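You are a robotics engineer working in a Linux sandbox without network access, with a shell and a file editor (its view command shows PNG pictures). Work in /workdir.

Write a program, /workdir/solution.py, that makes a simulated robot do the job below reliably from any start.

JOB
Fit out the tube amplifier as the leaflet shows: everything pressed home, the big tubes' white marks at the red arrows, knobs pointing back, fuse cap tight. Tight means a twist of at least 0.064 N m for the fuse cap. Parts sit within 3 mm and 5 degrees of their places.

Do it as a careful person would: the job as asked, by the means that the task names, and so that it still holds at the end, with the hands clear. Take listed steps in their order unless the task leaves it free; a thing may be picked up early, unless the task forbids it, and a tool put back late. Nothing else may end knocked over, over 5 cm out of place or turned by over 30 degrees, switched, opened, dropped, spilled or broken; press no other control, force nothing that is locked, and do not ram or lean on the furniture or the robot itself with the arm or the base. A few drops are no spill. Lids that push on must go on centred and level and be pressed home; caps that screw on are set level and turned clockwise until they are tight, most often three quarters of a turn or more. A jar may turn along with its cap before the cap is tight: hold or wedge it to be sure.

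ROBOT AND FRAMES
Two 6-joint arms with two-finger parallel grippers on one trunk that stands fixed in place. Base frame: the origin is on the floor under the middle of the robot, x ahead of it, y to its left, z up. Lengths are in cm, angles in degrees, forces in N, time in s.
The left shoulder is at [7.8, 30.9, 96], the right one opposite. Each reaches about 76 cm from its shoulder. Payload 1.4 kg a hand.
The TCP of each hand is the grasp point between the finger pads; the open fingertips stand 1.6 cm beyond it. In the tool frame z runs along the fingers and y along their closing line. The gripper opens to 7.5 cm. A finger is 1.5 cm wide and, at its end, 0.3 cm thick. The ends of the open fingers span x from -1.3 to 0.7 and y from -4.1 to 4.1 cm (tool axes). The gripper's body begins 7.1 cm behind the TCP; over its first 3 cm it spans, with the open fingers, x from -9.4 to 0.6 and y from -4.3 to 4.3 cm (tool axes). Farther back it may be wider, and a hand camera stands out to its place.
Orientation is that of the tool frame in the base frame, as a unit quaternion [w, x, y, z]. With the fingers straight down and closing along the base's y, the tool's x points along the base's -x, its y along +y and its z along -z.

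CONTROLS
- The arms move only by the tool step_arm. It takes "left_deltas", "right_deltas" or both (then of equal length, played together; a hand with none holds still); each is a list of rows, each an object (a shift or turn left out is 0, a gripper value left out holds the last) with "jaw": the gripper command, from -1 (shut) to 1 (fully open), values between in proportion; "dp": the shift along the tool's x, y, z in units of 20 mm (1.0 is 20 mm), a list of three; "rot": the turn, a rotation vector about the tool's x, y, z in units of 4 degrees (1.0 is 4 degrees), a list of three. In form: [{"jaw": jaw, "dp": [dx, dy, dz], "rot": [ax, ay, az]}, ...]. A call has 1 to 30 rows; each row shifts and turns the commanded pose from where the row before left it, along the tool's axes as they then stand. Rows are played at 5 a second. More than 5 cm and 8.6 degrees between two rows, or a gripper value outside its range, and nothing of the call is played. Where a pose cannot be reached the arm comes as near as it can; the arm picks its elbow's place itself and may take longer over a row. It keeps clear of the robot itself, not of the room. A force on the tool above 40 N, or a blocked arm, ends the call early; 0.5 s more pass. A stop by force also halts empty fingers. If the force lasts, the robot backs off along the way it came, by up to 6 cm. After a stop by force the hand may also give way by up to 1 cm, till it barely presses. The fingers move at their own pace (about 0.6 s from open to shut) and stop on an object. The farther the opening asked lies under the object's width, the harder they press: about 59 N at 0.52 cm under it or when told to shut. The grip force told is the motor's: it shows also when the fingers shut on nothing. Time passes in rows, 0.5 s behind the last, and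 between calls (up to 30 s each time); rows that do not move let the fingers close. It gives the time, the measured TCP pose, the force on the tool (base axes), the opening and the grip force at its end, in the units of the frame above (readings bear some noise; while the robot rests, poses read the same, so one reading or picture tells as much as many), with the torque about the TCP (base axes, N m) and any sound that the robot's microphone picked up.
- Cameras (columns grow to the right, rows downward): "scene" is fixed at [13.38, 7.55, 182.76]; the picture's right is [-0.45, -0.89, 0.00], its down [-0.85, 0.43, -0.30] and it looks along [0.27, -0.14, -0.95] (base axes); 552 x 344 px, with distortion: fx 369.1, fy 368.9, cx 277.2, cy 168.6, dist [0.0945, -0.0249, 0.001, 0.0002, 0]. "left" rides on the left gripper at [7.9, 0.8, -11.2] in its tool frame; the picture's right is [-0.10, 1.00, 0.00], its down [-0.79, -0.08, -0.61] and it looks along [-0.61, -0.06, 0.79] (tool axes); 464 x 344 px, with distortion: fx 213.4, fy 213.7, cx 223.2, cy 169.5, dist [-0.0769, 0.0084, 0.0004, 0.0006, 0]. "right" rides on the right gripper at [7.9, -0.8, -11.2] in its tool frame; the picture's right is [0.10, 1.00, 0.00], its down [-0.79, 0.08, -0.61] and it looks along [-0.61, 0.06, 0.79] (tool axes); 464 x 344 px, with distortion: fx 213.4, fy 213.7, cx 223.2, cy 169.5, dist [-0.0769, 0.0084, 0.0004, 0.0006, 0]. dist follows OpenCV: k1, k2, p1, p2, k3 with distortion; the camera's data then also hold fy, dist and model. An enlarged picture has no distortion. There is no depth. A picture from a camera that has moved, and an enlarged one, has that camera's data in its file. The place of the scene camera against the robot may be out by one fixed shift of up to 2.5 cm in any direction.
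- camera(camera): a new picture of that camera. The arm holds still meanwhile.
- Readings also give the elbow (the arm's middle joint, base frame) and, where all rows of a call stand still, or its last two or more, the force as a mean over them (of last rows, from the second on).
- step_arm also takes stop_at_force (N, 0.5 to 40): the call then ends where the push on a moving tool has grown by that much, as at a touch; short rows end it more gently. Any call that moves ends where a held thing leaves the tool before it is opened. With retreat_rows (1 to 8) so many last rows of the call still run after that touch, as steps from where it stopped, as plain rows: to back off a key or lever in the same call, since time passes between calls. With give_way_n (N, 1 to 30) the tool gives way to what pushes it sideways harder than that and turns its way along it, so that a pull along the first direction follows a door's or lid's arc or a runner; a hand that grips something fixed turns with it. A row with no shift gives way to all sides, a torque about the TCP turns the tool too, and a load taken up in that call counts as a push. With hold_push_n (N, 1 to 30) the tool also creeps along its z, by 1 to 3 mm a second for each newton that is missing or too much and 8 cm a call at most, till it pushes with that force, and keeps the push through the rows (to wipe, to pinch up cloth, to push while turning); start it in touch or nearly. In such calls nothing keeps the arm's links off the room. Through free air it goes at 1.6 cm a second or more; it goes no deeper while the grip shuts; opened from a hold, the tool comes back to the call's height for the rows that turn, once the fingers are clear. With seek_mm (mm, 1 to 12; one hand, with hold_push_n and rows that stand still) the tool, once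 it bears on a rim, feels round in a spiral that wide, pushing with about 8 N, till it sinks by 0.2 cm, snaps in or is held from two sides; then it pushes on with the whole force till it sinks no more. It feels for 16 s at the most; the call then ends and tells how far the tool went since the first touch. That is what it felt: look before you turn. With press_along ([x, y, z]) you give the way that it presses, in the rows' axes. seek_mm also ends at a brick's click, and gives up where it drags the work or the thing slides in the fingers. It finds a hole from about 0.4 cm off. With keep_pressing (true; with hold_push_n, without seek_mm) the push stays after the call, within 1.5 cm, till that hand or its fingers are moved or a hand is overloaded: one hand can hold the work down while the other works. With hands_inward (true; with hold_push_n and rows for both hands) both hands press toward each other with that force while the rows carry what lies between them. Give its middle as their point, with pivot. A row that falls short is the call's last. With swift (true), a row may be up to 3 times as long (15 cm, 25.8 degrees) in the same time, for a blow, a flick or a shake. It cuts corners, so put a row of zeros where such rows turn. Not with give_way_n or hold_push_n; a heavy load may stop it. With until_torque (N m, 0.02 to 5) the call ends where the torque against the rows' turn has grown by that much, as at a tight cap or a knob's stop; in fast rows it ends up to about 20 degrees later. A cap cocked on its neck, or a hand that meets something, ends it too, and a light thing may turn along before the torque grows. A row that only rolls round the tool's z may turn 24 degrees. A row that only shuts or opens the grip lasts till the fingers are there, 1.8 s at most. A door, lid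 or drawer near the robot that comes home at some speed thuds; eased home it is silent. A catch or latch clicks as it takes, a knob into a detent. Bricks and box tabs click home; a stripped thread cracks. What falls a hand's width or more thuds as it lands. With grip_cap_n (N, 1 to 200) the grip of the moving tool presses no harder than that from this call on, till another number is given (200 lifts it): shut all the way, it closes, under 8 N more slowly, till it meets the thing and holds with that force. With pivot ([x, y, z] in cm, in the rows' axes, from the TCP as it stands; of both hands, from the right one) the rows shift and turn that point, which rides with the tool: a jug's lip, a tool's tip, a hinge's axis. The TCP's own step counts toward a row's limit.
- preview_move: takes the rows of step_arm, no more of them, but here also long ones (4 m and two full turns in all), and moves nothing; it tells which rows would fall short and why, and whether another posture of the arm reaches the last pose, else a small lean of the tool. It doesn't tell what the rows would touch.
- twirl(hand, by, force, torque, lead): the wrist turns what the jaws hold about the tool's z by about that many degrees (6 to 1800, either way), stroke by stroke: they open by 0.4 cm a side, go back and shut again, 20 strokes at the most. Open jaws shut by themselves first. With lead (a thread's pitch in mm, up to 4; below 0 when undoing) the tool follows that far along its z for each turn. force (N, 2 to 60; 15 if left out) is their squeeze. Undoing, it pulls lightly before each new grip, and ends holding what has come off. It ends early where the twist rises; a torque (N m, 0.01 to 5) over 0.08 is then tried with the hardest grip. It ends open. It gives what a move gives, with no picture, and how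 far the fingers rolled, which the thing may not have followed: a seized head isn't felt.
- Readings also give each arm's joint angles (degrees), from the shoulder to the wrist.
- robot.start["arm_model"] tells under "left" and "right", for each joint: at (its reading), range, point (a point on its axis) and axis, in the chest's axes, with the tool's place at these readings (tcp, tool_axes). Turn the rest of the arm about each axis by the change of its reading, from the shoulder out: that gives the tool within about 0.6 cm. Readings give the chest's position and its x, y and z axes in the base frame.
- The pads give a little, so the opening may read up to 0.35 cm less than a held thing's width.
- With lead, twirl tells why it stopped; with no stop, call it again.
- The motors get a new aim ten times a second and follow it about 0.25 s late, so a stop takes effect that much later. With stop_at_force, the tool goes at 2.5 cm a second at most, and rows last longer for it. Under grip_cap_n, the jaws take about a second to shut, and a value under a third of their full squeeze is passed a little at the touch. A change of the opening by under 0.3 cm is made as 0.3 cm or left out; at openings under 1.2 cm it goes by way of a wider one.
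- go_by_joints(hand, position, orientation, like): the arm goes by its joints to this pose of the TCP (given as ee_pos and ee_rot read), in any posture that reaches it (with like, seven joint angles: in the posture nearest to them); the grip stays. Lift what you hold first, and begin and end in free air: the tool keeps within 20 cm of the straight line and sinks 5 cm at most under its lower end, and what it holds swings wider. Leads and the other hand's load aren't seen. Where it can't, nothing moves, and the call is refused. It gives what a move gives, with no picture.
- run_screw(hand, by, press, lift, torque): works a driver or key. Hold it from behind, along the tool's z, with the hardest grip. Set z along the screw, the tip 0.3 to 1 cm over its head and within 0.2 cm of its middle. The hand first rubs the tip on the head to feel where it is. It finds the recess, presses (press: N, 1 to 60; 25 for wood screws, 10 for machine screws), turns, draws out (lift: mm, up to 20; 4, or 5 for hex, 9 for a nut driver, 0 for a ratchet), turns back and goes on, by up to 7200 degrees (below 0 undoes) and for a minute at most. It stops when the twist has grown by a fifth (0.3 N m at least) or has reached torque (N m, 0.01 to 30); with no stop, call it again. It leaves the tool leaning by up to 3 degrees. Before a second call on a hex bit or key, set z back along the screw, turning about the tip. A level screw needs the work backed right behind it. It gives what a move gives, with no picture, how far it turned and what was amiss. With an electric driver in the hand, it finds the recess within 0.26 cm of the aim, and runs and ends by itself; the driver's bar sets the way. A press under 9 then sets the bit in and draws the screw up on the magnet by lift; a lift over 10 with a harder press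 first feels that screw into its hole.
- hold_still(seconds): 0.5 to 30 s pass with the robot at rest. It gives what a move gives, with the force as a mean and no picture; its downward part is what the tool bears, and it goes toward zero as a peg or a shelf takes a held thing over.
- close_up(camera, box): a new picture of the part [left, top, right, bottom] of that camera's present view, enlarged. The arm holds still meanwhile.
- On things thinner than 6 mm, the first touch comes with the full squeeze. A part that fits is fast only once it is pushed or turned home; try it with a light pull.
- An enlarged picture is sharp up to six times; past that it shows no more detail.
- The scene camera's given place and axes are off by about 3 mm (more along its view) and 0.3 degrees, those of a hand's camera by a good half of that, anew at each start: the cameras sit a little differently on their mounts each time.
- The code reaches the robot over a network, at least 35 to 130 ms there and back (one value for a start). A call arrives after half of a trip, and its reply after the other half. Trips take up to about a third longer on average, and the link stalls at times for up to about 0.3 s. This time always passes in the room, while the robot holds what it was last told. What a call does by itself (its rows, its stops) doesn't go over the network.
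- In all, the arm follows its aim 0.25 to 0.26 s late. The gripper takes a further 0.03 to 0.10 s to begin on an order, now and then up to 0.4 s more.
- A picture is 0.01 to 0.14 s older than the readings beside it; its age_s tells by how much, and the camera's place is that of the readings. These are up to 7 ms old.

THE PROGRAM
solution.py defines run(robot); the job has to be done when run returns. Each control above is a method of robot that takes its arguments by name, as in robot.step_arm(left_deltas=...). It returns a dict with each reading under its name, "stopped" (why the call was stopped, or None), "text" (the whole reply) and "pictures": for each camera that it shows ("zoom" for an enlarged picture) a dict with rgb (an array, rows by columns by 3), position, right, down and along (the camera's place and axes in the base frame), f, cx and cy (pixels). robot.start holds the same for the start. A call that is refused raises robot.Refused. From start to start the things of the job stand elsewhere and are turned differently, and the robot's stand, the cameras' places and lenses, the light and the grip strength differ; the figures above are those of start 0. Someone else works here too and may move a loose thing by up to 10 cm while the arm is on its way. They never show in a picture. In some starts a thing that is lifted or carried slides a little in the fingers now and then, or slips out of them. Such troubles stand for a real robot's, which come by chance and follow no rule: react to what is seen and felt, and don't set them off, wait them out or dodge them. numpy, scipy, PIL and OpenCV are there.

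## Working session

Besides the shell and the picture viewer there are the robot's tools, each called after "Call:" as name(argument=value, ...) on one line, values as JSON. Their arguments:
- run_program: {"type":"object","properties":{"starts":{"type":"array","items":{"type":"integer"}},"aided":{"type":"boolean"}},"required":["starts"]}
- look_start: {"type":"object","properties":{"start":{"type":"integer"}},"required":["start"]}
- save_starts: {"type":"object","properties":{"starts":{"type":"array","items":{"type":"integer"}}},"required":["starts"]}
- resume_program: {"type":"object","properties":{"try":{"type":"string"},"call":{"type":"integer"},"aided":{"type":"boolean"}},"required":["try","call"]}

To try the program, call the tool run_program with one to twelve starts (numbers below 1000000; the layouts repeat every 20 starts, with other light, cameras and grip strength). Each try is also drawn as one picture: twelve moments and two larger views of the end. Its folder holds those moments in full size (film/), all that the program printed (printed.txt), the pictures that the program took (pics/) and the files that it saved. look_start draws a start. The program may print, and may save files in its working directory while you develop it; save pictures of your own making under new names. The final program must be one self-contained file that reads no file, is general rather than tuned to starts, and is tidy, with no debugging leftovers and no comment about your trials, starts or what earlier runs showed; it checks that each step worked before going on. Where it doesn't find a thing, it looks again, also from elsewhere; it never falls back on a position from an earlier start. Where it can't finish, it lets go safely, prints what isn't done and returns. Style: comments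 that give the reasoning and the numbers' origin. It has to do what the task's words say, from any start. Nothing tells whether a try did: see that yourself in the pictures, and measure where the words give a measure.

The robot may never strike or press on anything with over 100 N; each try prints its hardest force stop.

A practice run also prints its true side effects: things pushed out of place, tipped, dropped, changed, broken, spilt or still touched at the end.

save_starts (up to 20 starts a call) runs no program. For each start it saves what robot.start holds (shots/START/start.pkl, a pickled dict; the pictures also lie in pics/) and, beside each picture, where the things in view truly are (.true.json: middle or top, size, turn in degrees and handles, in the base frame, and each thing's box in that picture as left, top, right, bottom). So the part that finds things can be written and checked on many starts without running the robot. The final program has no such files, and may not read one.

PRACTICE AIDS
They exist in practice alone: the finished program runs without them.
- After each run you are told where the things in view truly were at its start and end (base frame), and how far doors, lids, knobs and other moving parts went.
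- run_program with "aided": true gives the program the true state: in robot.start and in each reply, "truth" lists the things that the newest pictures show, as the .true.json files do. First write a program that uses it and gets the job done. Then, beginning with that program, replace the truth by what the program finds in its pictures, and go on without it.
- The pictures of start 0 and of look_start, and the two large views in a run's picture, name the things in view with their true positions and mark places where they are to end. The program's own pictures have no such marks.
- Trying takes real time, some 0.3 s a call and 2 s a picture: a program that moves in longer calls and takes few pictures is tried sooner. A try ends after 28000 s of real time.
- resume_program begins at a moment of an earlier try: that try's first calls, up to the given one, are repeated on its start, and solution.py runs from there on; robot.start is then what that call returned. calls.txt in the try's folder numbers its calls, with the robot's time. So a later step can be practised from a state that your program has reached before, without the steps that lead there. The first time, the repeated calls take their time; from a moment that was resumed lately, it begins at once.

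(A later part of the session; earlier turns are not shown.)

```bash
cd /workdir; ls; wc -l src/*
```

```text
__pycache__
build.sh
dev.py
devlog.py
dv.py
e1.py
e2.py
e3.py
e4.py
e5.py
e6.py
e7.py
exlib.py
kin.py
last.sh
ld.py
mock.py
mont.py
p.sh
pics
pics.py
plot.py
runs
sh.py
shots
solution.py
src
start0
t1.py
t10.py
t11.py
t12.py
t13.py
t14.py
t15.py
t16.py
t17.py
t18.py
t19.py
t2.py
t20.py
t21.py
t22.py
t23.py
t24.py
t25.py
t26.py
t27.py
t28.py
t3.py
t4.py
t5.py
t6.py
t7.py
t8.py
t9.py
tv.sh
v
x1.py
x2.py
x3.py
   57 src/a_geom.py
  222 src/b_edges.py
  137 src/c_kit.py
  394 src/d_arm.py
  188 src/e_parts.py
   78 src/f_plan.py
  423 src/g_job.py
 1499 total
```

```bash
cd /workdir; cat src/g_job.py
```

```text
# ------------------------------------------------------------------ knowing where the parts are

def spreads(across, up, lean, twist):
    """A pose's covariance from its spreads: cm sideways and upward, degrees of lean and of turn."""
    return np.diag(np.r_[across, across, up, np.radians([lean, lean, twist])] ** 2)


class Part:
    """One part, with its pose in the kit's frame and that pose's covariance."""

    def __init__(self, kind, T):
        self.kind, self.pose = kind, T
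        self.covariance = spreads(0.3, 0.06, 0.5, 6)
        self.marked = False         # whether the pose's x is known to point to the mark
        self.place = None           # the socket, holder or shaft that it has been put on

    def post(self):
        x, y, z = self.pose[:3, 3]
        return x, y, self.kind.radius, z, z + self.kind.length

    def yaw(self):
        return np.degrees(np.arctan2(self.pose[1, 0], self.pose[0, 0]))


def hull(kind, T, low=0.0, high=None, margin=0.0):
    """Points round a part's outside, from one height to another."""
    high = kind.length if high is None else high
    angle = np.arange(8) * np.pi / 4
    ring = (kind.radius + margin) * np.stack([np.cos(angle), np.sin(angle), 0 * angle], 1)
    return apply(T, np.vstack([ring + z * UP for z in np.linspace(low - margin, high + margin, int(high - low) + 2)]))


def measure(kind, guess, shots, view, search, marks=True):
    """Looks for a part round a guess, as widely as the covariance search says.

    Gives its pose, that pose's covariance and whether the mark was read; or None if it isn't there.
    """
    zero, model = np.zeros(6), part_model(kind, guess, view)
    near = fit_edges(shots, model, zero, zero, np.linalg.inv(search), (10, 5, 3))
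    far = locate_edges(shots, model, zero, search, 45)
    fit = far if far.share > near.share + 0.05 else near
    if fit.share < 0.55 or fit.hits < 18:
        return None
    found, sight = moved(guess, fit.x), unit(guess[:3, 3] - view.eye)
    # Glare bends a knob's bar by some degrees in views flatter than 30 degrees.
    readable = marks and kind.mark is not None and (kind is not KNOB or sight[2] < -0.5)
    degrees = find_mark(kind, found, shots[-1], view) if readable else None
    if degrees is not None:
        found = found @ pose(turn_z(degrees))
        fit = fit_edges(shots, part_model(kind, found, view, True), zero, zero, np.linalg.inv(search), (6, 3))
        found = moved(found, fit.x)
    # The parts are not quite round, which misleads the distance that their size gives by a millimetre.
    covariance = np.linalg.inv(fit.information) + spreads(0.025, 0.025, 0.6, 0.6)
    covariance[:3, :3] += 0.12 ** 2 * np.outer(sight, sight)
    return found, covariance, degrees is not None


def blend(T, covariance, found, noise):
    """A pose and its covariance after a measurement, and how many spreads that lay from what was expected."""
    step, precision = gap(found, T), np.linalg.inv(covariance + noise)
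    gain = covariance @ precision
    return moved(T, gain @ step), covariance - gain @ covariance, np.sqrt(step @ precision @ step)


class Hold:
    """A part in a hand, with its pose in the tool frame."""

    def __init__(self, arm, part):
        self.arm, self.part, self.origin = arm, part, part.pose
        self.inside = self.expected = inverse(arm.tool()) @ part.pose
        # Closing shifts the part along the closing line and stands it parallel to the pads.
        self.covariance = np.diag(np.r_[0.05, 0.25, 0.05, np.radians([1.5, 1.0, 1.5])] ** 2)

    def pose(self):
        return self.arm.tool() @ self.inside

    def foot(self):
        return self.pose()[:3, 3]

    def tool(self, xy, z, yaw):
        """The tool's pose that stands the part upright with its foot here."""
        return pose(turn_z(yaw), (*xy, z)) @ inverse(self.inside)

    def update(self, found, noise):
        """Views from the same hand share their errors, so only the newest is blended with what the grasp told."""
        tool = self.arm.tool()
        inward = np.kron(np.eye(2), tool[:3, :3].T)
        found, noise = inverse(tool) @ found, inward @ noise @ inward.T
        self.inside, _, surprise = blend(self.expected, self.covariance, found, noise)
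        if surprise > 4.5:      # it has slid
            self.expected, self.covariance, _ = blend(self.expected, 100 * self.covariance, found, noise)
            self.inside = self.expected


# ------------------------------------------------------------------ the job

@dataclass
class Fitting:
    """How one kind is held and put in; heights were found by touch, in the kit's frame."""
    grip: float             # the TCP's height over the foot
    back: float             # how far the TCP stays short of the axis, where only the fingertips reach the part
    width: float            # what the gripper reads on it
    rim: float              # the foot's height where it meets its place
    home: float             # and where it is home
    yaw: float = None       # where its mark has to point


FITTINGS = {OUTPUT: Fitting(4.56, 0.0, 3.0, 1.45, 0.1, 180.0), RECTIFIER: Fitting(4.56, 0.0, 3.0, 1.45, 0.1, 180.0),
            DRIVER: Fitting(3.56, 0.0, 1.94, 0.9, 0.2), SHIELD: Fitting(4.26, 0.0, 2.44, 5.3, 0.0),
            FUSE: Fitting(3.61, 0.4, 0.48, 2.22, 0.45), CAP: Fitting(2.76, 0.3, 1.96, 2.22, 1.3),
            KNOB: Fitting(2.11, 0.3, 2.0, 1.4, 0.3, 0.0)}
# The leaflet's steps. Within each, the places farthest from the working hand come first.
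STEPS = ([(OUTPUT, xy) for xy in OUTPUT_SOCKETS] + [(RECTIFIER, RECTIFIER_SOCKET)] + [(DRIVER, xy) for xy in DRIVER_SOCKETS]
         + [(SHIELD, xy) for xy in DRIVER_SOCKETS] + [(FUSE, FUSE_HOLDER), (CAP, FUSE_HOLDER)] + [(KNOB, xy) for xy in SHAFTS])
# Where the left hand looks over its end of the mat from: place, yaw, tilt. The right hand mirrors these.
LOOKOUTS = [((-13, 20, 15), 0, 10), ((-13, 27, 11), 0, 5), ((-10, 16, 11), 50, 5), ((-9, 33, 11), -55, 5)]
MIDDLE, CORNERS = [116, 40, 348, 212], [[0, 0, 232, 172], [232, 0, 464, 172]]       # twofold enlargements clear of the gripper


def grasp(part, yaw, tilt):
    fitting = FITTINGS[part.kind]
    return pose(hand_rotation(yaw, tilt), part.pose[:3, 3] + fitting.grip * UP - fitting.back * turn_z(yaw)[:, 0])


def hover_height(kind):
    """How far over the grasp the fingertips are clear of the part's top."""
    return max(4.0, kind.length - FITTINGS[kind].grip + 2.4)


class Job:
    def __init__(self, robot):
        self.robot, self.parts, self.hold = robot, [], None
        self.kit = self.find_kit()
        self.arms = [Arm(robot, side, self.kit) for side in ("left", "right")]
        self.working = None

    def find_kit(self):
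        picture = self.robot.start["pictures"]["scene"]
        for _ in range(3):
            kit, share = find_kit(Shot(picture))
            if share > 0.4:
                return kit
            picture = self.robot.camera(camera="scene")["pictures"]["scene"]
        raise Trouble("the amplifier isn't to be seen")

    def posts(self, but=None):
        held = self.hold and self.hold.part
        return [part.post() for part in self.parts if part is not but and part is not held]

    def loose(self, kind):
        return [part for part in self.parts if part.kind is kind and part.place is None]

    def missing(self):
        kinds = [kind for kind, _ in STEPS]
        return [kind for kind in FITTINGS if sum(part.kind is kind for part in self.parts) < kinds.count(kind)]

    # -- getting about

    def go(self, arm, tool, opening=None):
        if self.working not in (None, arm):
            self.park(self.working)
        self.working = arm
        way = route(arm, tool, self.posts(), hull(self.hold.part.kind, self.hold.inside) if self.hold else ())
        if way is None:
            raise Trouble("there is no free way")
        arm.travel(way, opening=opening)

    def park(self, arm):
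        """Takes a hand back in front of its shoulder, well over the table."""
        side = 1 if arm.side == "left" else -1
        self.go(arm, inverse(self.kit) @ pose(hand_rotation(0, 0), (27, 42 * side, 99)))
        self.working = None

    # -- looking

    def look(self, arm):
        """Checks the arm's calibration against the kit; gives the pictures, or None if the kit wasn't made out."""
        shots = [arm.picture(), arm.picture(MIDDLE)]
        posts = self.posts()
        if self.hold:
            x, y, z = self.hold.foot()
            posts.append((x, y, self.hold.part.kind.radius, z, z + self.hold.part.kind.length))
        return shots if arm.locate(shots, posts) else None

    def close_ups(self, arm, kind, T):
        """The whole part, and for a long one its lower end too, where the mark and the sharpest edges are."""
        heights = (kind.length, 3.6) if kind.length > 7 else (kind.length,)
        return [arm.close_up(hull(kind, T, 0, height, 0.35)) for height in heights]

    def inspect(self, arm, part, wide=0.3):
        """Measures a standing part anew; False if it isn't where it was."""
        view = View(arm.camera(), self.posts(part), arm.covered)
        result = measure(part.kind, part.pose, self.close_ups(arm, part.kind, part.pose), view, spreads(wide, 0.15, 1.0, 8))
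        if result is None:
            return False
        found, noise, marked = result
        if marked and not part.marked:
            part.pose, part.marked = part.pose @ pose(turn_z(Part(part.kind, found).yaw() - part.yaw())), True
        T, covariance, surprise = blend(part.pose, part.covariance + spreads(0.03, 0.02, 0.1, 0.1), found, noise)
        if surprise > 4.5:      # it has been nudged or turned
            T, covariance, _ = blend(part.pose, spreads(1.0, 0.08, 0.7, 40 if marked else 1), found, noise)
        part.pose, part.covariance = T, covariance
        return True

    def search(self, arm, shots):
        """Finds parts that aren't known yet, in the view from where the arm stands."""
        view = View(arm.camera(), self.posts(), arm.covered)
        mat, ranked = mat_colour(shots[0], view), []
        precision = np.linalg.inv(spreads(0.15, 0.1, 0.7, 4))
        for shot in shots[1:] + [arm.picture(box) for box in CORNERS]:
            for score, kind, T in candidates(shot, view, self.missing()):
                # Tubes and fuse can hardly stand anywhere but in their stands.
                score += 0.0 if kind.stand is None else 0.25 if within(T[:2, 3], STANDS[kind.stand], -0.5) else -0.25
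                score -= 0.1 * off_colour(kind, T, shot, view, mat)
                if score > 0.35 and in_sight(kind, T, view) > 0.55:
                    fit = fit_edges([shot], part_model(kind, T, view), np.zeros(6), np.zeros(6), precision, (5, 3))
                    if fit.hits >= 18:
                        ranked.append((score + fit.share, Part(kind, pose(None, T[:3, 3] + fit.x[:3] * [1, 1, 0]))))
        # True parts reach 1.4 to 1.9; look-alikes stay under 1.3 unless they lie on a true part.
        for merit, part in sorted(ranked, key=lambda entry: -entry[0]):
            apart = all(np.linalg.norm((part.pose - other.pose)[:2, 3]) > part.kind.radius + other.kind.radius for other in self.parts)
            if (merit > 1.38 and part.kind in self.missing() and apart
                    and in_sight(part.kind, part.pose, View(view.camera, self.posts(), arm.covered)) > 0.5 and self.inspect(arm, part)):
                self.parts.append(part)

    def survey_from(self, arm, lookout):
        (x, y, z), yaw, tilt = lookout
        side = 1 if arm.side == "left" else -1
        self.go(arm, pose(hand_rotation(yaw * side, tilt), (x, y * side, z)), FULL_OPENING)
        shots = self.look(arm)
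        if shots is None:
            return
        for part in [part for part in self.parts if part.place is None]:
            view = View(arm.camera(), self.posts(part), arm.covered)
            in_picture = shots[0].holds(shots[0].pixels(apply(view.inward, hull(part.kind, part.pose)))).all()
            near = np.linalg.norm(part.pose[:3, 3] - view.eye) < 38
            if in_picture and near and in_sight(part.kind, part.pose, view) > 0.65 and not self.inspect(arm, part):
                self.parts.remove(part)
        if self.missing():
            self.search(arm, shots)

    def survey(self):
        """Looks over both ends of the mat, from more sides while a part is missing."""
        arms = self.arms[::-1] if self.working in (None, self.arms[1]) else self.arms
        for lookouts in (LOOKOUTS[:2], LOOKOUTS[2:]):
            for arm in arms:
                for lookout in lookouts:
                    self.survey_from(arm, lookout)
                if not self.missing():
                    return
            arms = arms[::-1]

    def watch(self):
        """Checks the arm's calibration and how the part lies in the fingers."""
        hold = self.hold
        self.look(hold.arm)
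        kind, guess = hold.part.kind, hold.pose()
        view = View(hold.arm.camera(), self.posts())
        result = measure(kind, guess, self.close_ups(hold.arm, kind, guess), view, spreads(0.3, 0.3, 3, 6), kind is not KNOB)
        if result:
            hold.update(*result[:2])

    # -- planning

    def stance(self, arm, tool, up, opening, posts):
        """How good a pose is for the hand to come down to from up cm above: room round it and ease of the joints."""
        x, y = (self.kit @ tool)[:2, 3] - arm.chain.points[0, :2]
        facing = (self.kit @ tool)[:2, 2]
        if facing @ unit(np.array([x, y])) < -0.3 * np.linalg.norm(facing):
            return -np.inf
        room = clearance(apply(tool, hand_points(opening)), posts)
        if room < 0.35:
            return -np.inf
        degrees = ease(arm, tool)
        degrees = min(degrees, ease(arm, lifted(tool, up))) if degrees > 14 else degrees
        return min(room, 1.3) + min(degrees, 50) / 100 if degrees > 14 else -np.inf

    def plans(self, arm, part, place):
        """(merit, yaw, tilt, the part's yaw at its place) for the ways to take a part there with this arm."""
        kind, fitting = part.kind, FITTINGS[part.kind]
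        posts, up = self.posts(part), hover_height(kind)
        inside = [post for post in posts if np.hypot(post[0] - place[0], post[1] - place[1]) > 0.5]
        for tilt in (25, 30, 35, 40, 45, 50):
            for yaw in range(-180, 180, 10):
                tool = grasp(part, yaw, tilt)
                taking = self.stance(arm, tool, up, fitting.width + 1.3, posts)
                if taking == -np.inf:
                    continue
                sight = in_sight(kind, part.pose, View(lifted(tool, up) @ arm.calibration.camera_mount(), posts))
                for end in part.yaw() + np.array([0, -20, 20, -45, 45]) if fitting.yaw is None else [fitting.yaw]:
                    there = pose(turn_z(end), (*place, fitting.home)) @ inverse(pose(turn_z(part.yaw()), part.pose[:3, 3])) @ tool
                    putting = self.stance(arm, there, fitting.rim + 2 - fitting.home, fitting.width + 0.7, inside)
                    if putting > -np.inf:
                        cost = abs(tilt - 35) / 100 + abs(wrap(end - part.yaw())) / 60 * (fitting.yaw is None)
                        yield min(taking, putting) + 0.2 * max(taking, putting) + min(sight, 0.75) - cost, yaw, tilt, end
                        if end == part.yaw():
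                            break

    def choose(self, kind, place):
        """The part, arm and way of holding that suit a place best."""
        options = []
        for part in self.loose(kind):
            if part.marked or kind.mark is None:
                arm = min(self.arms, key=lambda arm: np.linalg.norm((self.kit @ part.pose)[:3, 3] - arm.chain.points[0]))
                options += [(merit, part, arm, *way) for merit, *way in self.plans(arm, part, place)]
        if not options:
            raise Trouble(f"no way to take a {kind.name} to its place")
        return max(options, key=lambda option: option[0])[1:]

    # -- handling

    def take(self, arm, part, yaw, tilt):
        """Closes the fingers on a standing part."""
        fitting = FITTINGS[part.kind]
        self.go(arm, lifted(grasp(part, yaw, tilt), hover_height(part.kind)), fitting.width + 1.3)
        self.look(arm)
        if not self.inspect(arm, part):
            self.parts.remove(part)
            raise Trouble(f"the {part.kind.name} isn't where it was")
        arm.glide(grasp(part, yaw, tilt))
        arm.settle(grasp(part, yaw, tilt), rows=8)
        self.look(arm)
        self.inspect(arm, part)
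        for _ in range(3):
            if np.linalg.norm(gap(grasp(part, yaw, tilt), arm.tool())[:3]) < 0.15:
                break
            arm.settle(grasp(part, yaw, tilt), rows=10)
        arm.grip(0)
        if abs(arm.opening - fitting.width) > 0.3:
            arm.grip(fitting.width + 1.3)
            arm.rise(hover_height(part.kind))
            raise Trouble(f"the fingers didn't close on the {part.kind.name}")
        arm.holding = arm.opening
        self.hold = Hold(arm, part)

    def enter(self, place, yaw):
        """Sets the held part into its place: lands it, and where it stays on the rim, tries where the hole is likeliest."""
        hold, place = self.hold, np.array(place)
        arm, fitting = hold.arm, FITTINGS[hold.part.kind]
        self.go(arm, hold.tool(place, fitting.rim + 2, yaw))
        self.watch()
        grid = np.stack(np.meshgrid(*[np.linspace(-0.6, 0.6, 41)] * 2, indexing="ij"), -1)
        sight = unit(place - arm.camera()[:2, 3])
        distance = np.hypot(grid @ sight / 0.1, grid @ [-sight[1], sight[0]] / 0.06)
        belief, bias, arm.sounds = (1 + distance ** 2 / 4) ** -2.5, np.zeros(2), ""
        for _ in range(14):
            aim = grid.reshape(-1, 2)[cv2.GaussianBlur(belief, (0, 0), 2.5).argmax()] - bias
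            arm.glide(hold.tool(place + aim, fitting.rim + 0.6, yaw), 0.5)
            arm.settle(hold.tool(place + aim, fitting.rim + 0.6, yaw))
            self.watch()
            arm.land(hold.tool(place + aim, fitting.rim, yaw), hold.inside[:3, 3])
            landed = hold.foot()[:2] - place
            if hold.foot()[2] > fitting.rim - 0.35:     # a light push lets the chamfer lead it in
                arm.aim(arm.commanded_angles() + arm.strain(-4 * UP, hold.inside[:3, 3]), 2)
            if hold.foot()[2] < fitting.rim - 0.35:
                return
            belief *= 1 - 0.85 * np.exp(-(np.linalg.norm(grid - landed, axis=2) / 0.12) ** 4)
            bias += 0.4 * (landed - aim - bias)
            arm.relax()
        raise Trouble(f"the {hold.part.kind.name} won't go in")

    def press(self, yaw):
        """Lowers the part to its seat and presses until it snaps home; the fits take 14 to 25 N."""
        hold = self.hold
        arm, fitting, foot = hold.arm, FITTINGS[hold.part.kind], hold.inside[:3, 3]
        arm.send(arm.line(hold.tool(hold.foot()[:2], fitting.home, yaw), 0.5))
        rest = arm.commanded_angles()
        for force in (3,) if hold.part.kind is FUSE else (12, 20):
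            if "snap" in arm.sounds or arm.aim(rest + arm.strain(-force * UP, foot)):
                break
        if hold.part.kind is not FUSE and "snap" not in arm.sounds:
            arm.bear_down(28)
        arm.relax()
        return "snap" in arm.sounds

    def release(self):
        """Opens the fingers a little and lifts them off the part."""
        hold = self.hold
        arm, part = hold.arm, hold.part
        part.pose, part.covariance, self.hold = hold.pose(), spreads(0.3, 0.3, 2, 4), None
        arm.grip(FITTINGS[part.kind].width + 0.8)
        arm.rise(hover_height(part.kind))

    def fit(self, kind, place):
        if self.hold is None:
            if not self.loose(kind):
                self.survey()
            part, arm, yaw, tilt, self.end = self.choose(kind, place)
            self.take(arm, part, yaw, tilt)
            arm.rise(3, 0.6)
        arm, part = self.hold.arm, self.hold.part
        self.enter(place, self.end)
        if kind is CAP:
            self.screw(self.end)
        else:
            self.press(self.end)
        self.release()
        part.place = place
        self.look(arm)
        self.inspect(arm, part)

    def recover(self):
        arm = self.working
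        if self.hold and not arm.holding:
            self.parts.remove(self.hold.part)
            self.hold = None
        arm.relax()
        arm.rise(2)

    def work(self, steps):
        self.survey()
        for kind, place in steps:
            for _ in range(3):
                try:
                    self.fit(kind, place)
                    break
                except Trouble:
                    self.recover()
            else:
                return
        self.park(self.working)
```

```bash
cd /workdir; cat src/d_arm.py
```

```text
# ------------------------------------------------------------------ the arm

FULL_OPENING = 7.5
# One finger in the tool frame, as x, thickness outward from its inner face, z (measured in side views).
FINGER = np.array([(0.7, 0, 1.6), (-0.4, 0, 1.6), (0.7, 0.35, 1.6), (-0.4, 0.35, 1.6), (0.7, 0, -6.0), (0.7, 3.2, -6.0),
                   (-6.5, 0, -3.8), (-6.5, 2.6, -3.8), (-9.3, 0, -6.0), (-9.3, 3.2, -6.0)])
# Per joint, from the shoulder out: how far friction leaves it behind its command (measured on slow moves).
FRICTION = np.radians([0.2, 0.8, 0.3, 0.15, 0.25, 0.2])
SHAKE = np.radians([0.3, 0.9, 0.45, 0.45, 0.45, 0.4])            # a swing of one row that just stirs each joint
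STIFFNESS = np.array([80.0, 80.0, 80.0, 10.0, 10.0, 10.0])       # N m a radian, from torque against lag in a push


class Trouble(Exception):
    """A step didn't go as meant; the job looks again and carries on from what it then finds."""


def hand_rotation(yaw, tilt):
    """Closing line level; yaw (degrees) is where the hand faces, tilt how far the fingers rise toward there."""
    return turn_z(yaw) @ turn([0, -np.radians(tilt), 0]) @ np.diag([-1.0, 1.0, -1.0])


class Chain:
    """The arm's six joints, from robot.start["arm_model"]."""

    def __init__(self, model, chest):
        self.joints = [i for i, (low, high) in enumerate(model["range"]) if high > low]
        self.rest = np.radians(model["at"])[self.joints]
        self.limits = np.radians(model["range"])[self.joints]
        self.points = apply(chest, model["point"])[self.joints]
        self.axes = unit(np.array(model["axis"])[self.joints] @ chest[:3, :3].T)
        self.tool = chest @ pose(Rotation.from_matrix(np.array(model["tool_axes"]).T).as_matrix(), model["tcp"])

    def walk(self, q):
        """The tool's pose, and each joint's point and axis."""
        T, points, axes = np.eye(4), np.empty((6, 3)), np.empty((6, 3))
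        for i in range(6):
            points[i], axes[i] = apply(T, self.points[i]), T[:3, :3] @ self.axes[i]
            R = turn(self.axes[i] * (q[i] - self.rest[i]))
            T = T @ pose(R, self.points[i] - R @ self.points[i])
        return T @ self.tool, points, axes

    def pose(self, q):
        return self.walk(q)[0]

    def jacobian(self, q):
        T, points, axes = self.walk(q)
        return np.vstack([np.cross(axes, T[:3, 3] - points).T, axes.T])

    def solve(self, T, q):
        """Joint angles near q that reach T, or None."""
        scale = np.array([1, 1, 1, 20, 20, 20.0])
        for _ in range(40):
            miss = gap(T, self.pose(q)) * scale
            if np.linalg.norm(miss) < 1e-3:
                return q
            J = self.jacobian(q) * scale[:, None]
            step = np.linalg.solve(J.T @ J + 0.05 * np.eye(6), J.T @ miss)
            q = np.clip(q + step * min(1, 0.35 / np.abs(step).max()), *self.limits.T)
        return None

    def room(self, q):
        """Degrees left to the nearest joint limit."""
        return np.degrees(np.minimum(q - self.limits[:, 0], self.limits[:, 1] - q).min())

    def leverage(self, q):
        """Gravity's lever on each joint, about 1 for a level forearm; the masses are rough guesses."""
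        T, points, axes = self.walk(q)
        hand = 0.6 * points[5] + 0.4 * T[:3, 3]
        masses = np.array([hand, 0.25 * points[2] + 0.35 * points[3] + 0.4 * hand, 0.45 * points[3] + 0.55 * hand] + [hand] * 3)
        return (axes * np.cross(masses - points, -UP)).sum(1) / 30


class Calibration:
    """A Kalman filter from the motors' angles to where hand and camera truly are against the kit.

    The links stand off their motors by a fixed angle, a sag under gravity and the gears' play; what these do
    not explain is slack, which is forgotten as the joint travels. Every look at the kit updates all of it.
    """
    OFFSET, SAG, PLAY, SLACK, KIT, MOUNT = (slice(6 * i, 6 * i + 6) for i in range(6))
    SLACK_SIZE = np.radians([0.15, 0.12, 0.12, 0.12, 0.1, 0.1])

    def __init__(self, chain, kit, mount):
        self.chain, self.kit, self.mount = chain, kit, mount
        self.x = np.zeros(36)
        self.x[self.SAG] = np.radians([0, 0.4, 0.8, 0.8, 0, 0])
        self.x[self.PLAY] = np.radians([0.15, 0, 0, 0, 0.08, 0.07])
        self.P = np.diag(np.r_[np.radians([1.0, 2.2, 2.2, 2.2, 1.5, 1.5]), np.radians([0.01, 0.8, 1.0, 1.0, 1.0, 0.1]),
                               np.radians([0.07, 0.05, 0.07, 0.04, 0.04, 0.03]), self.SLACK_SIZE,
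                               1.2, 1.2, 0.6, np.radians([0.03, 0.03, 0.3]), 0.15, 0.15, 0.15, np.radians([0.2] * 3)] ** 2)

    def play(self):
        return self.x[self.PLAY]

    def links(self, q, way, x):
        return q + x[self.OFFSET] + x[self.SAG] * self.chain.leverage(q) - x[self.PLAY] * way + x[self.SLACK]

    def tool(self, q, way, x=None):
        x = self.x if x is None else x
        return inverse(moved(self.kit, x[self.KIT])) @ self.chain.pose(self.links(q, way, x))

    def camera_mount(self, x=None):
        return moved(self.mount, (self.x if x is None else x)[self.MOUNT])

    def camera(self, q, way, x=None):
        return self.tool(q, way, x) @ self.camera_mount(x)

    def motors(self, tool, way, q):
        """Motor angles near q that put the tool at this pose in the kit's frame, or None."""
        links = self.chain.solve(moved(self.kit, self.x[self.KIT]) @ tool, q)
        if links is None:
            return None
        q = links
        for _ in range(3):
            q = q + links - self.links(q, way, self.x)
        return q

    def travelled(self, angles):
        keep = np.ones(36)
        keep[self.SLACK] = np.exp(-np.abs(angles) / 0.25 - 0.05)
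        self.x *= keep
        self.P *= np.outer(keep, keep)
        self.P[self.SLACK, self.SLACK] += np.diag((1 - keep[self.SLACK] ** 2) * self.SLACK_SIZE ** 2)

    def expect(self, q, way):
        """The camera's expected pose, how it depends on the state, and its covariance."""
        camera = self.camera(q, way)
        H = np.stack([gap(self.camera(q, way, self.x + 1e-5 * e), camera) / 1e-5 for e in np.eye(36)], 1)
        return camera, H, H @ self.P @ H.T

    def learn(self, H, step, information):
        """Takes in a fit that had this filter's covariance as its prior."""
        S = H @ self.P @ H.T
        gain = self.P @ H.T @ np.linalg.inv(S)
        self.x += gain @ step
        self.P -= gain @ (S - np.linalg.inv(information)) @ gain.T
        self.P = (self.P + self.P.T) / 2


class Arm:
    """One arm with its camera. Poses are the true ones, in the kit's frame, unless they are called commands."""

    def __init__(self, robot, side, kit):
        self.robot, self.side = robot, side
        start = robot.start
        chest = pose(np.array(start["chest axes"], float).T, start["chest position"])
        self.chain = Chain(start["arm_model"][side], chest)
        self.q, self.way, self.calibration = self.chain.rest, np.zeros(6), None
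        self.random = np.random.default_rng(0)
        self.sounds = ""                # what the microphone has picked up since this was last cleared
        self.holding = 0.0              # the width of what is between the fingers
        self.read(start)
        self.command = self.reading
        self.sag = np.zeros(6)          # how far the joints would stay behind their commands without friction
        view = Shot(start["pictures"][side])
        self.lens, self.size = (view.f, view.centre), view.size
        self.calibration = Calibration(self.chain, kit, inverse(self.reading) @ view.told)

    def read(self, reply):
        self.reply = reply
        w, x, y, z = reply[self.side + "_ee_rot"]
        self.reading = pose(Rotation.from_quat([x, y, z, w]).as_matrix(), reply[self.side + "_ee_pos"])
        self.opening = reply[self.side + "_gripper_width"]
        self.force = np.array(reply[self.side + "_wrist_force"])
        self.moment = np.array(reply[self.side + "_moment"])
        # Angles (to 0.045 degrees) and pose (to 0.02 cm and 0.07 degrees) are rounded apart, so both count.
        told = np.radians(reply[self.side + "_joint angles"])[self.chain.joints]
        scale = np.radians(0.045) / np.r_[[0.02] * 3, np.radians([0.07] * 3)]
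        J = self.chain.jacobian(told) * scale[:, None]
        q = told + np.linalg.solve(J.T @ J + np.eye(6), J.T @ (gap(self.reading, self.chain.pose(told)) * scale))
        self.way = np.clip(self.way + (q - self.q) / np.radians(0.15), -1, 1)
        if self.calibration:
            self.calibration.travelled(q - self.q)
        self.q = q

    def tool(self):
        return self.calibration.tool(self.q, self.way)

    def camera(self):
        return self.calibration.camera(self.q, self.way)

    def motors(self, tool, way=None, near=None):
        q = self.calibration.motors(tool, self.way if way is None else way, self.q if near is None else near)
        if q is None:
            raise Trouble("a pose is out of reach")
        return q

    # -- moving

    def send(self, commands, opening=None, **options):
        """Plays commanded poses, a row to each; gives why the robot stopped early, or None."""
        poses, last = [], self.command
        for T in commands:
            step = gap(T, last)
            count = int(max(np.linalg.norm(step[:3]) / 4.9, np.degrees(np.linalg.norm(step[3:])) / 8.5)) + 1
            poses += [moved(last, step * (i + 1) / count) for i in range(count)]
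            last = T
        for first in range(0, len(poses), 30):
            rows, last = [], self.command
            for T in poses[first:first + 30]:
                step = inverse(last) @ T
                rows.append({"dp": (step[:3, 3] / 2).tolist(), "rot": (np.degrees(turn_vector(step[:3, :3])) / 4).tolist()})
                last = T
            if opening is not None:
                rows[0]["jaw"] = float(np.clip(2 * opening / FULL_OPENING - 1, -1, 1))
            self.read(self.robot.step_arm(**{self.side + "_deltas": rows}, **options))
            self.command = last
            self.sounds += str(self.reply.get("heard", ""))
            fell_short = any("out of reach" in key for key in self.reply)
            if self.reply["stopped"] or fell_short:
                self.command = self.reading         # the robot has given up the command
            if self.opening < self.holding / 2:
                self.holding = 0.0
                raise Trouble("the part has slipped out of the fingers")
            if self.reply["stopped"] or fell_short:
                return self.reply["stopped"] or "out of reach"
        return None

    def move(self, commands, opening=None):
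        """Plays commands through free air, where any stop means trouble."""
        stopped = self.send(commands, opening)
        if stopped:
            raise Trouble(f"a move was stopped ({stopped})")

    def commanded_angles(self):
        q = self.chain.solve(self.command, self.q)
        return self.q if q is None else q

    def ramp(self, q0, q1, pace):
        """Commands along the joints' straight way, easing in and out; pace is the mean cm to a row."""
        marks = [self.chain.pose(q0 + (q1 - q0) * t) for t in np.linspace(0, 1, 7)]
        steps = np.array([gap(a, b) for a, b in zip(marks, marks[1:])])
        length, angle = np.linalg.norm(steps[:, :3], axis=1).max() * 6, np.linalg.norm(steps[:, 3:], axis=1).max() * 6
        count = int(np.ceil(max(length / pace, np.degrees(angle) / 5.3, 1)))      # peak 1.57 times the mean, under 8.6
        return [self.chain.pose(q0 + (q1 - q0) * (1 - np.cos(np.pi * i / count)) / 2) for i in range(1, count + 1)]

    def lead(self, way):
        """How far the command has to run ahead of joints that turn these ways."""
        return self.sag + way * FRICTION

    def learn_sag(self, way, gain):
        """For an arm at rest in free air. A large difference means that the command isn't where it was thought to be."""
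        difference = self.commanded_angles() - self.q - self.lead(way)
        if (np.abs(difference) > FRICTION + np.radians(0.6)).any():
            self.command = self.chain.pose(self.q + self.lead(way))
        else:
            self.sag += gain * difference

    def travel(self, tools, pace=3.0, opening=None):
        """A free move by the joints' straight way from pose to pose; good to about half a centimetre."""
        commands, command, q = [], self.commanded_angles(), self.q
        for tool in tools:
            before, q = q, self.motors(tool, near=q)
            way = np.clip((q - before) / np.radians(0.5), -1, 1)
            commands += self.ramp(command, q + self.lead(way), pace)
            command = q + self.lead(way)
        self.move(commands + commands[-1:], opening)
        self.learn_sag(way, 0.4)

    def line(self, tool, pace=1.0, degrees=5.0):
        """Commands along a straight line, with the friction made up for from the first row on."""
        start, commands, q = self.tool(), [], self.q
        step = gap(tool, start)
        count = int(max(np.linalg.norm(step[:3]) / pace, np.degrees(np.linalg.norm(step[3:])) / degrees)) + 2
        way, ahead = np.zeros(6), self.commanded_angles() - self.q
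        for i in range(1, count + 1):
            before, q = q, self.motors(moved(start, step * (1 - np.cos(np.pi * i / count)) / 2), near=q)
            way = np.clip(way + (q - before) / np.radians(0.15), -1, 1)
            ahead = ahead + np.abs(way) * (self.lead(np.sign(way)) - ahead)
            commands.append(self.chain.pose(q + ahead + self.calibration.play() * np.abs(way) * (np.sign(way) - self.way)))
        return commands + commands[-1:]

    def glide(self, tool, pace=1.0):
        self.move(self.line(tool, pace))

    def rise(self, height, pace=0.7):
        self.glide(pose(None, height * UP) @ self.tool(), pace)
        self.learn_sag(self.way, 0.3)

    def grip(self, opening, **options):
        self.holding = 0.0
        self.send([self.command] * 2, opening, **options)

    def miss(self, tool, point):
        """The step from where the tool is to a pose, taken at one of the tool's points."""
        now = self.tool()
        return np.r_[apply(tool, point) - apply(now, point), gap(tool, now)[3:]]

    def shake(self, aims, strengths):
        """Commands that swing about these joint angles, one way and the other in turn."""
        signs = self.random.choice([-1, 1], 6)
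        return [self.chain.pose(aim + self.sag + signs * SHAKE * strength * (-1) ** i)
                for i, (aim, strength) in enumerate(zip(aims, strengths))]

    def settle(self, tool, gain=0.6, rows=12):
        """Comes to rest at a pose nearby, to about 0.6 mm: a dying shake works the joints free of their friction."""
        q = self.motors(tool, np.zeros(6))
        self.move(self.shake([q] * (rows + 1), np.r_[np.linspace(1.9, 0.5, rows), 0]))
        self.way = np.zeros(6)
        self.learn_sag(self.way, gain)

    def land(self, tool, point, drop=0.2, beyond=0.5):
        """Sets one of the tool's points down where it is at this pose, to about 1 mm.

        The arm settles just above; then the shoulder alone lowers it, while friction holds the other joints.
        """
        J = self.chain.jacobian(self.q)[:, 1]
        sweep = self.calibration.kit[:3, :3].T @ (J[:3] + np.cross(J[3:], self.reading[:3, :3] @ point))
        q = self.motors(pose(None, drop * sweep / sweep[2]) @ tool, np.zeros(6))
        down = -np.eye(6)[1] * np.sign(sweep[2]) * (FRICTION[1] + (drop + beyond) / abs(sweep[2]))
        self.move(self.shake([q] * 13 + [q + down * t for t in (0.5, 0.75, 1)], np.r_[np.linspace(1.9, 0.5, 12), np.zeros(4)]))
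        self.way = np.eye(6)[1] * np.sign(down)

    def strain(self, force, point):
        """What to add to the joints' commands for the tool to push with a force (kit's axes) at one of its points.

        The joints are springs of unlike strength, so a plain shift of the command would also push sideways.
        """
        force = self.calibration.kit[:3, :3] @ force
        lever = self.reading[:3, :3] @ point
        bend = self.chain.jacobian(self.q).T @ np.r_[force / 100, np.cross(lever, force) / 100] / STIFFNESS
        return bend * min(1, 0.125 / np.abs(bend).max())       # with friction on top, the robot calls 0.17 blocked

    def aim(self, angles, rows=3):
        """Takes the command to these joint angles evenly."""
        start = self.commanded_angles()
        return self.send([self.chain.pose(start + (angles - start) * min(i / rows, 1)) for i in range(1, rows + 2)])

    def relax(self):
        """Takes the load off: the command comes back to where the joints stand."""
        self.aim(self.q + self.sag, 4)

    def bear_down(self, force):
        """Pushes harder than plain rows may, and takes the load off again.

        The robot's command creeps down by an amount that it doesn't tell; about 6 N to a centimetre, by the
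        force that is left. The way back is therefore no part of the command as it is known here.
        """
        self.send([self.command] * 10, hold_push_n=force, press_along=(-self.command[2, :3]).tolist())
        self.relax()
        for _ in range(5):
            if abs(self.force[2]) < 2.5:
                break
            known = self.command
            self.send([pose(None, np.clip(self.force[2] / 7, -1, 2) * UP) @ known] * 3)
            self.command = known

    # -- looking

    def covered(self, seen):
        """Which points, in the camera's frame, lie behind the gripper in the picture."""
        xy = seen[:, :2] / np.maximum(seen[:, 2:], 0.5)
        covered = xy[:, 1] > 0.3                      # the gripper's body
        for side in (-1, 1):
            corners = apply(inverse(self.calibration.camera_mount()), (FINGER + [0, self.opening / 2, 0]) * [1, side, 1])
            hull = cv2.convexHull(np.float32(corners[:, :2] / corners[:, 2:]), clockwise=False)[:, 0]
            along = unit(np.roll(hull, -1, 0) - hull)
            offset = xy[:, None] - hull
            covered |= (along[:, 0] * offset[..., 1] - along[:, 1] * offset[..., 0] > -0.02).all(1)
        return covered

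    def picture(self, box=None):
        if box is None:
            return Shot(self.robot.camera(camera=self.side)["pictures"][self.side])
        return Shot(self.robot.close_up(camera=self.side, box=[int(round(v)) for v in box])["pictures"]["zoom"])

    def close_up(self, points, least=78):
        """An enlarged picture that holds these points; 78 px of the view is the sixfold limit of sharpness."""
        seen = apply(inverse(self.camera()), points)
        pixels = seen[:, :2] / np.maximum(seen[:, 2:], 1) * self.lens[0] + self.lens[1]
        low, high = pixels.min(0), pixels.max(0)
        half = self.size * min(1, max(((high - low + 8) / self.size).max(), least / self.size[0])) / 2
        middle = np.clip((low + high) / 2, half, self.size - half)
        return self.picture([*(middle - half), *(middle + half)])

    def locate(self, shots, posts):
        """Finds the camera against the kit in these pictures, and learns from it. False if the kit wasn't found."""
        camera, H, covariance = self.calibration.expect(self.q, self.way)
        model = kit_model(camera, posts, self.covered)
        precision, zero = np.linalg.inv(covariance), np.zeros(6)
        unsure = np.sqrt(covariance.diagonal()[3:].max()) > np.radians(0.7)
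        fit = None
        if not unsure:
            rough = fit_edges(shots[:1], model, zero, zero, precision, (6, 4))
            fit = fit_edges(shots, model, rough.x, zero, precision, (5, 3))
        if unsure or fit.share < 0.7:
            wide = locate_edges(shots, model, zero, covariance * (1 if unsure else 9), 45)
            wide = fit_edges(shots, model, wide.x, zero, precision, (3,))
            fit = wide if unsure or wide.share > fit.share else fit
        if fit.hits < 25 or fit.share < (0.5 if fit.hits > 60 else 0.8):
            return False
        self.calibration.learn(H, fit.x, fit.information)
        return True
```

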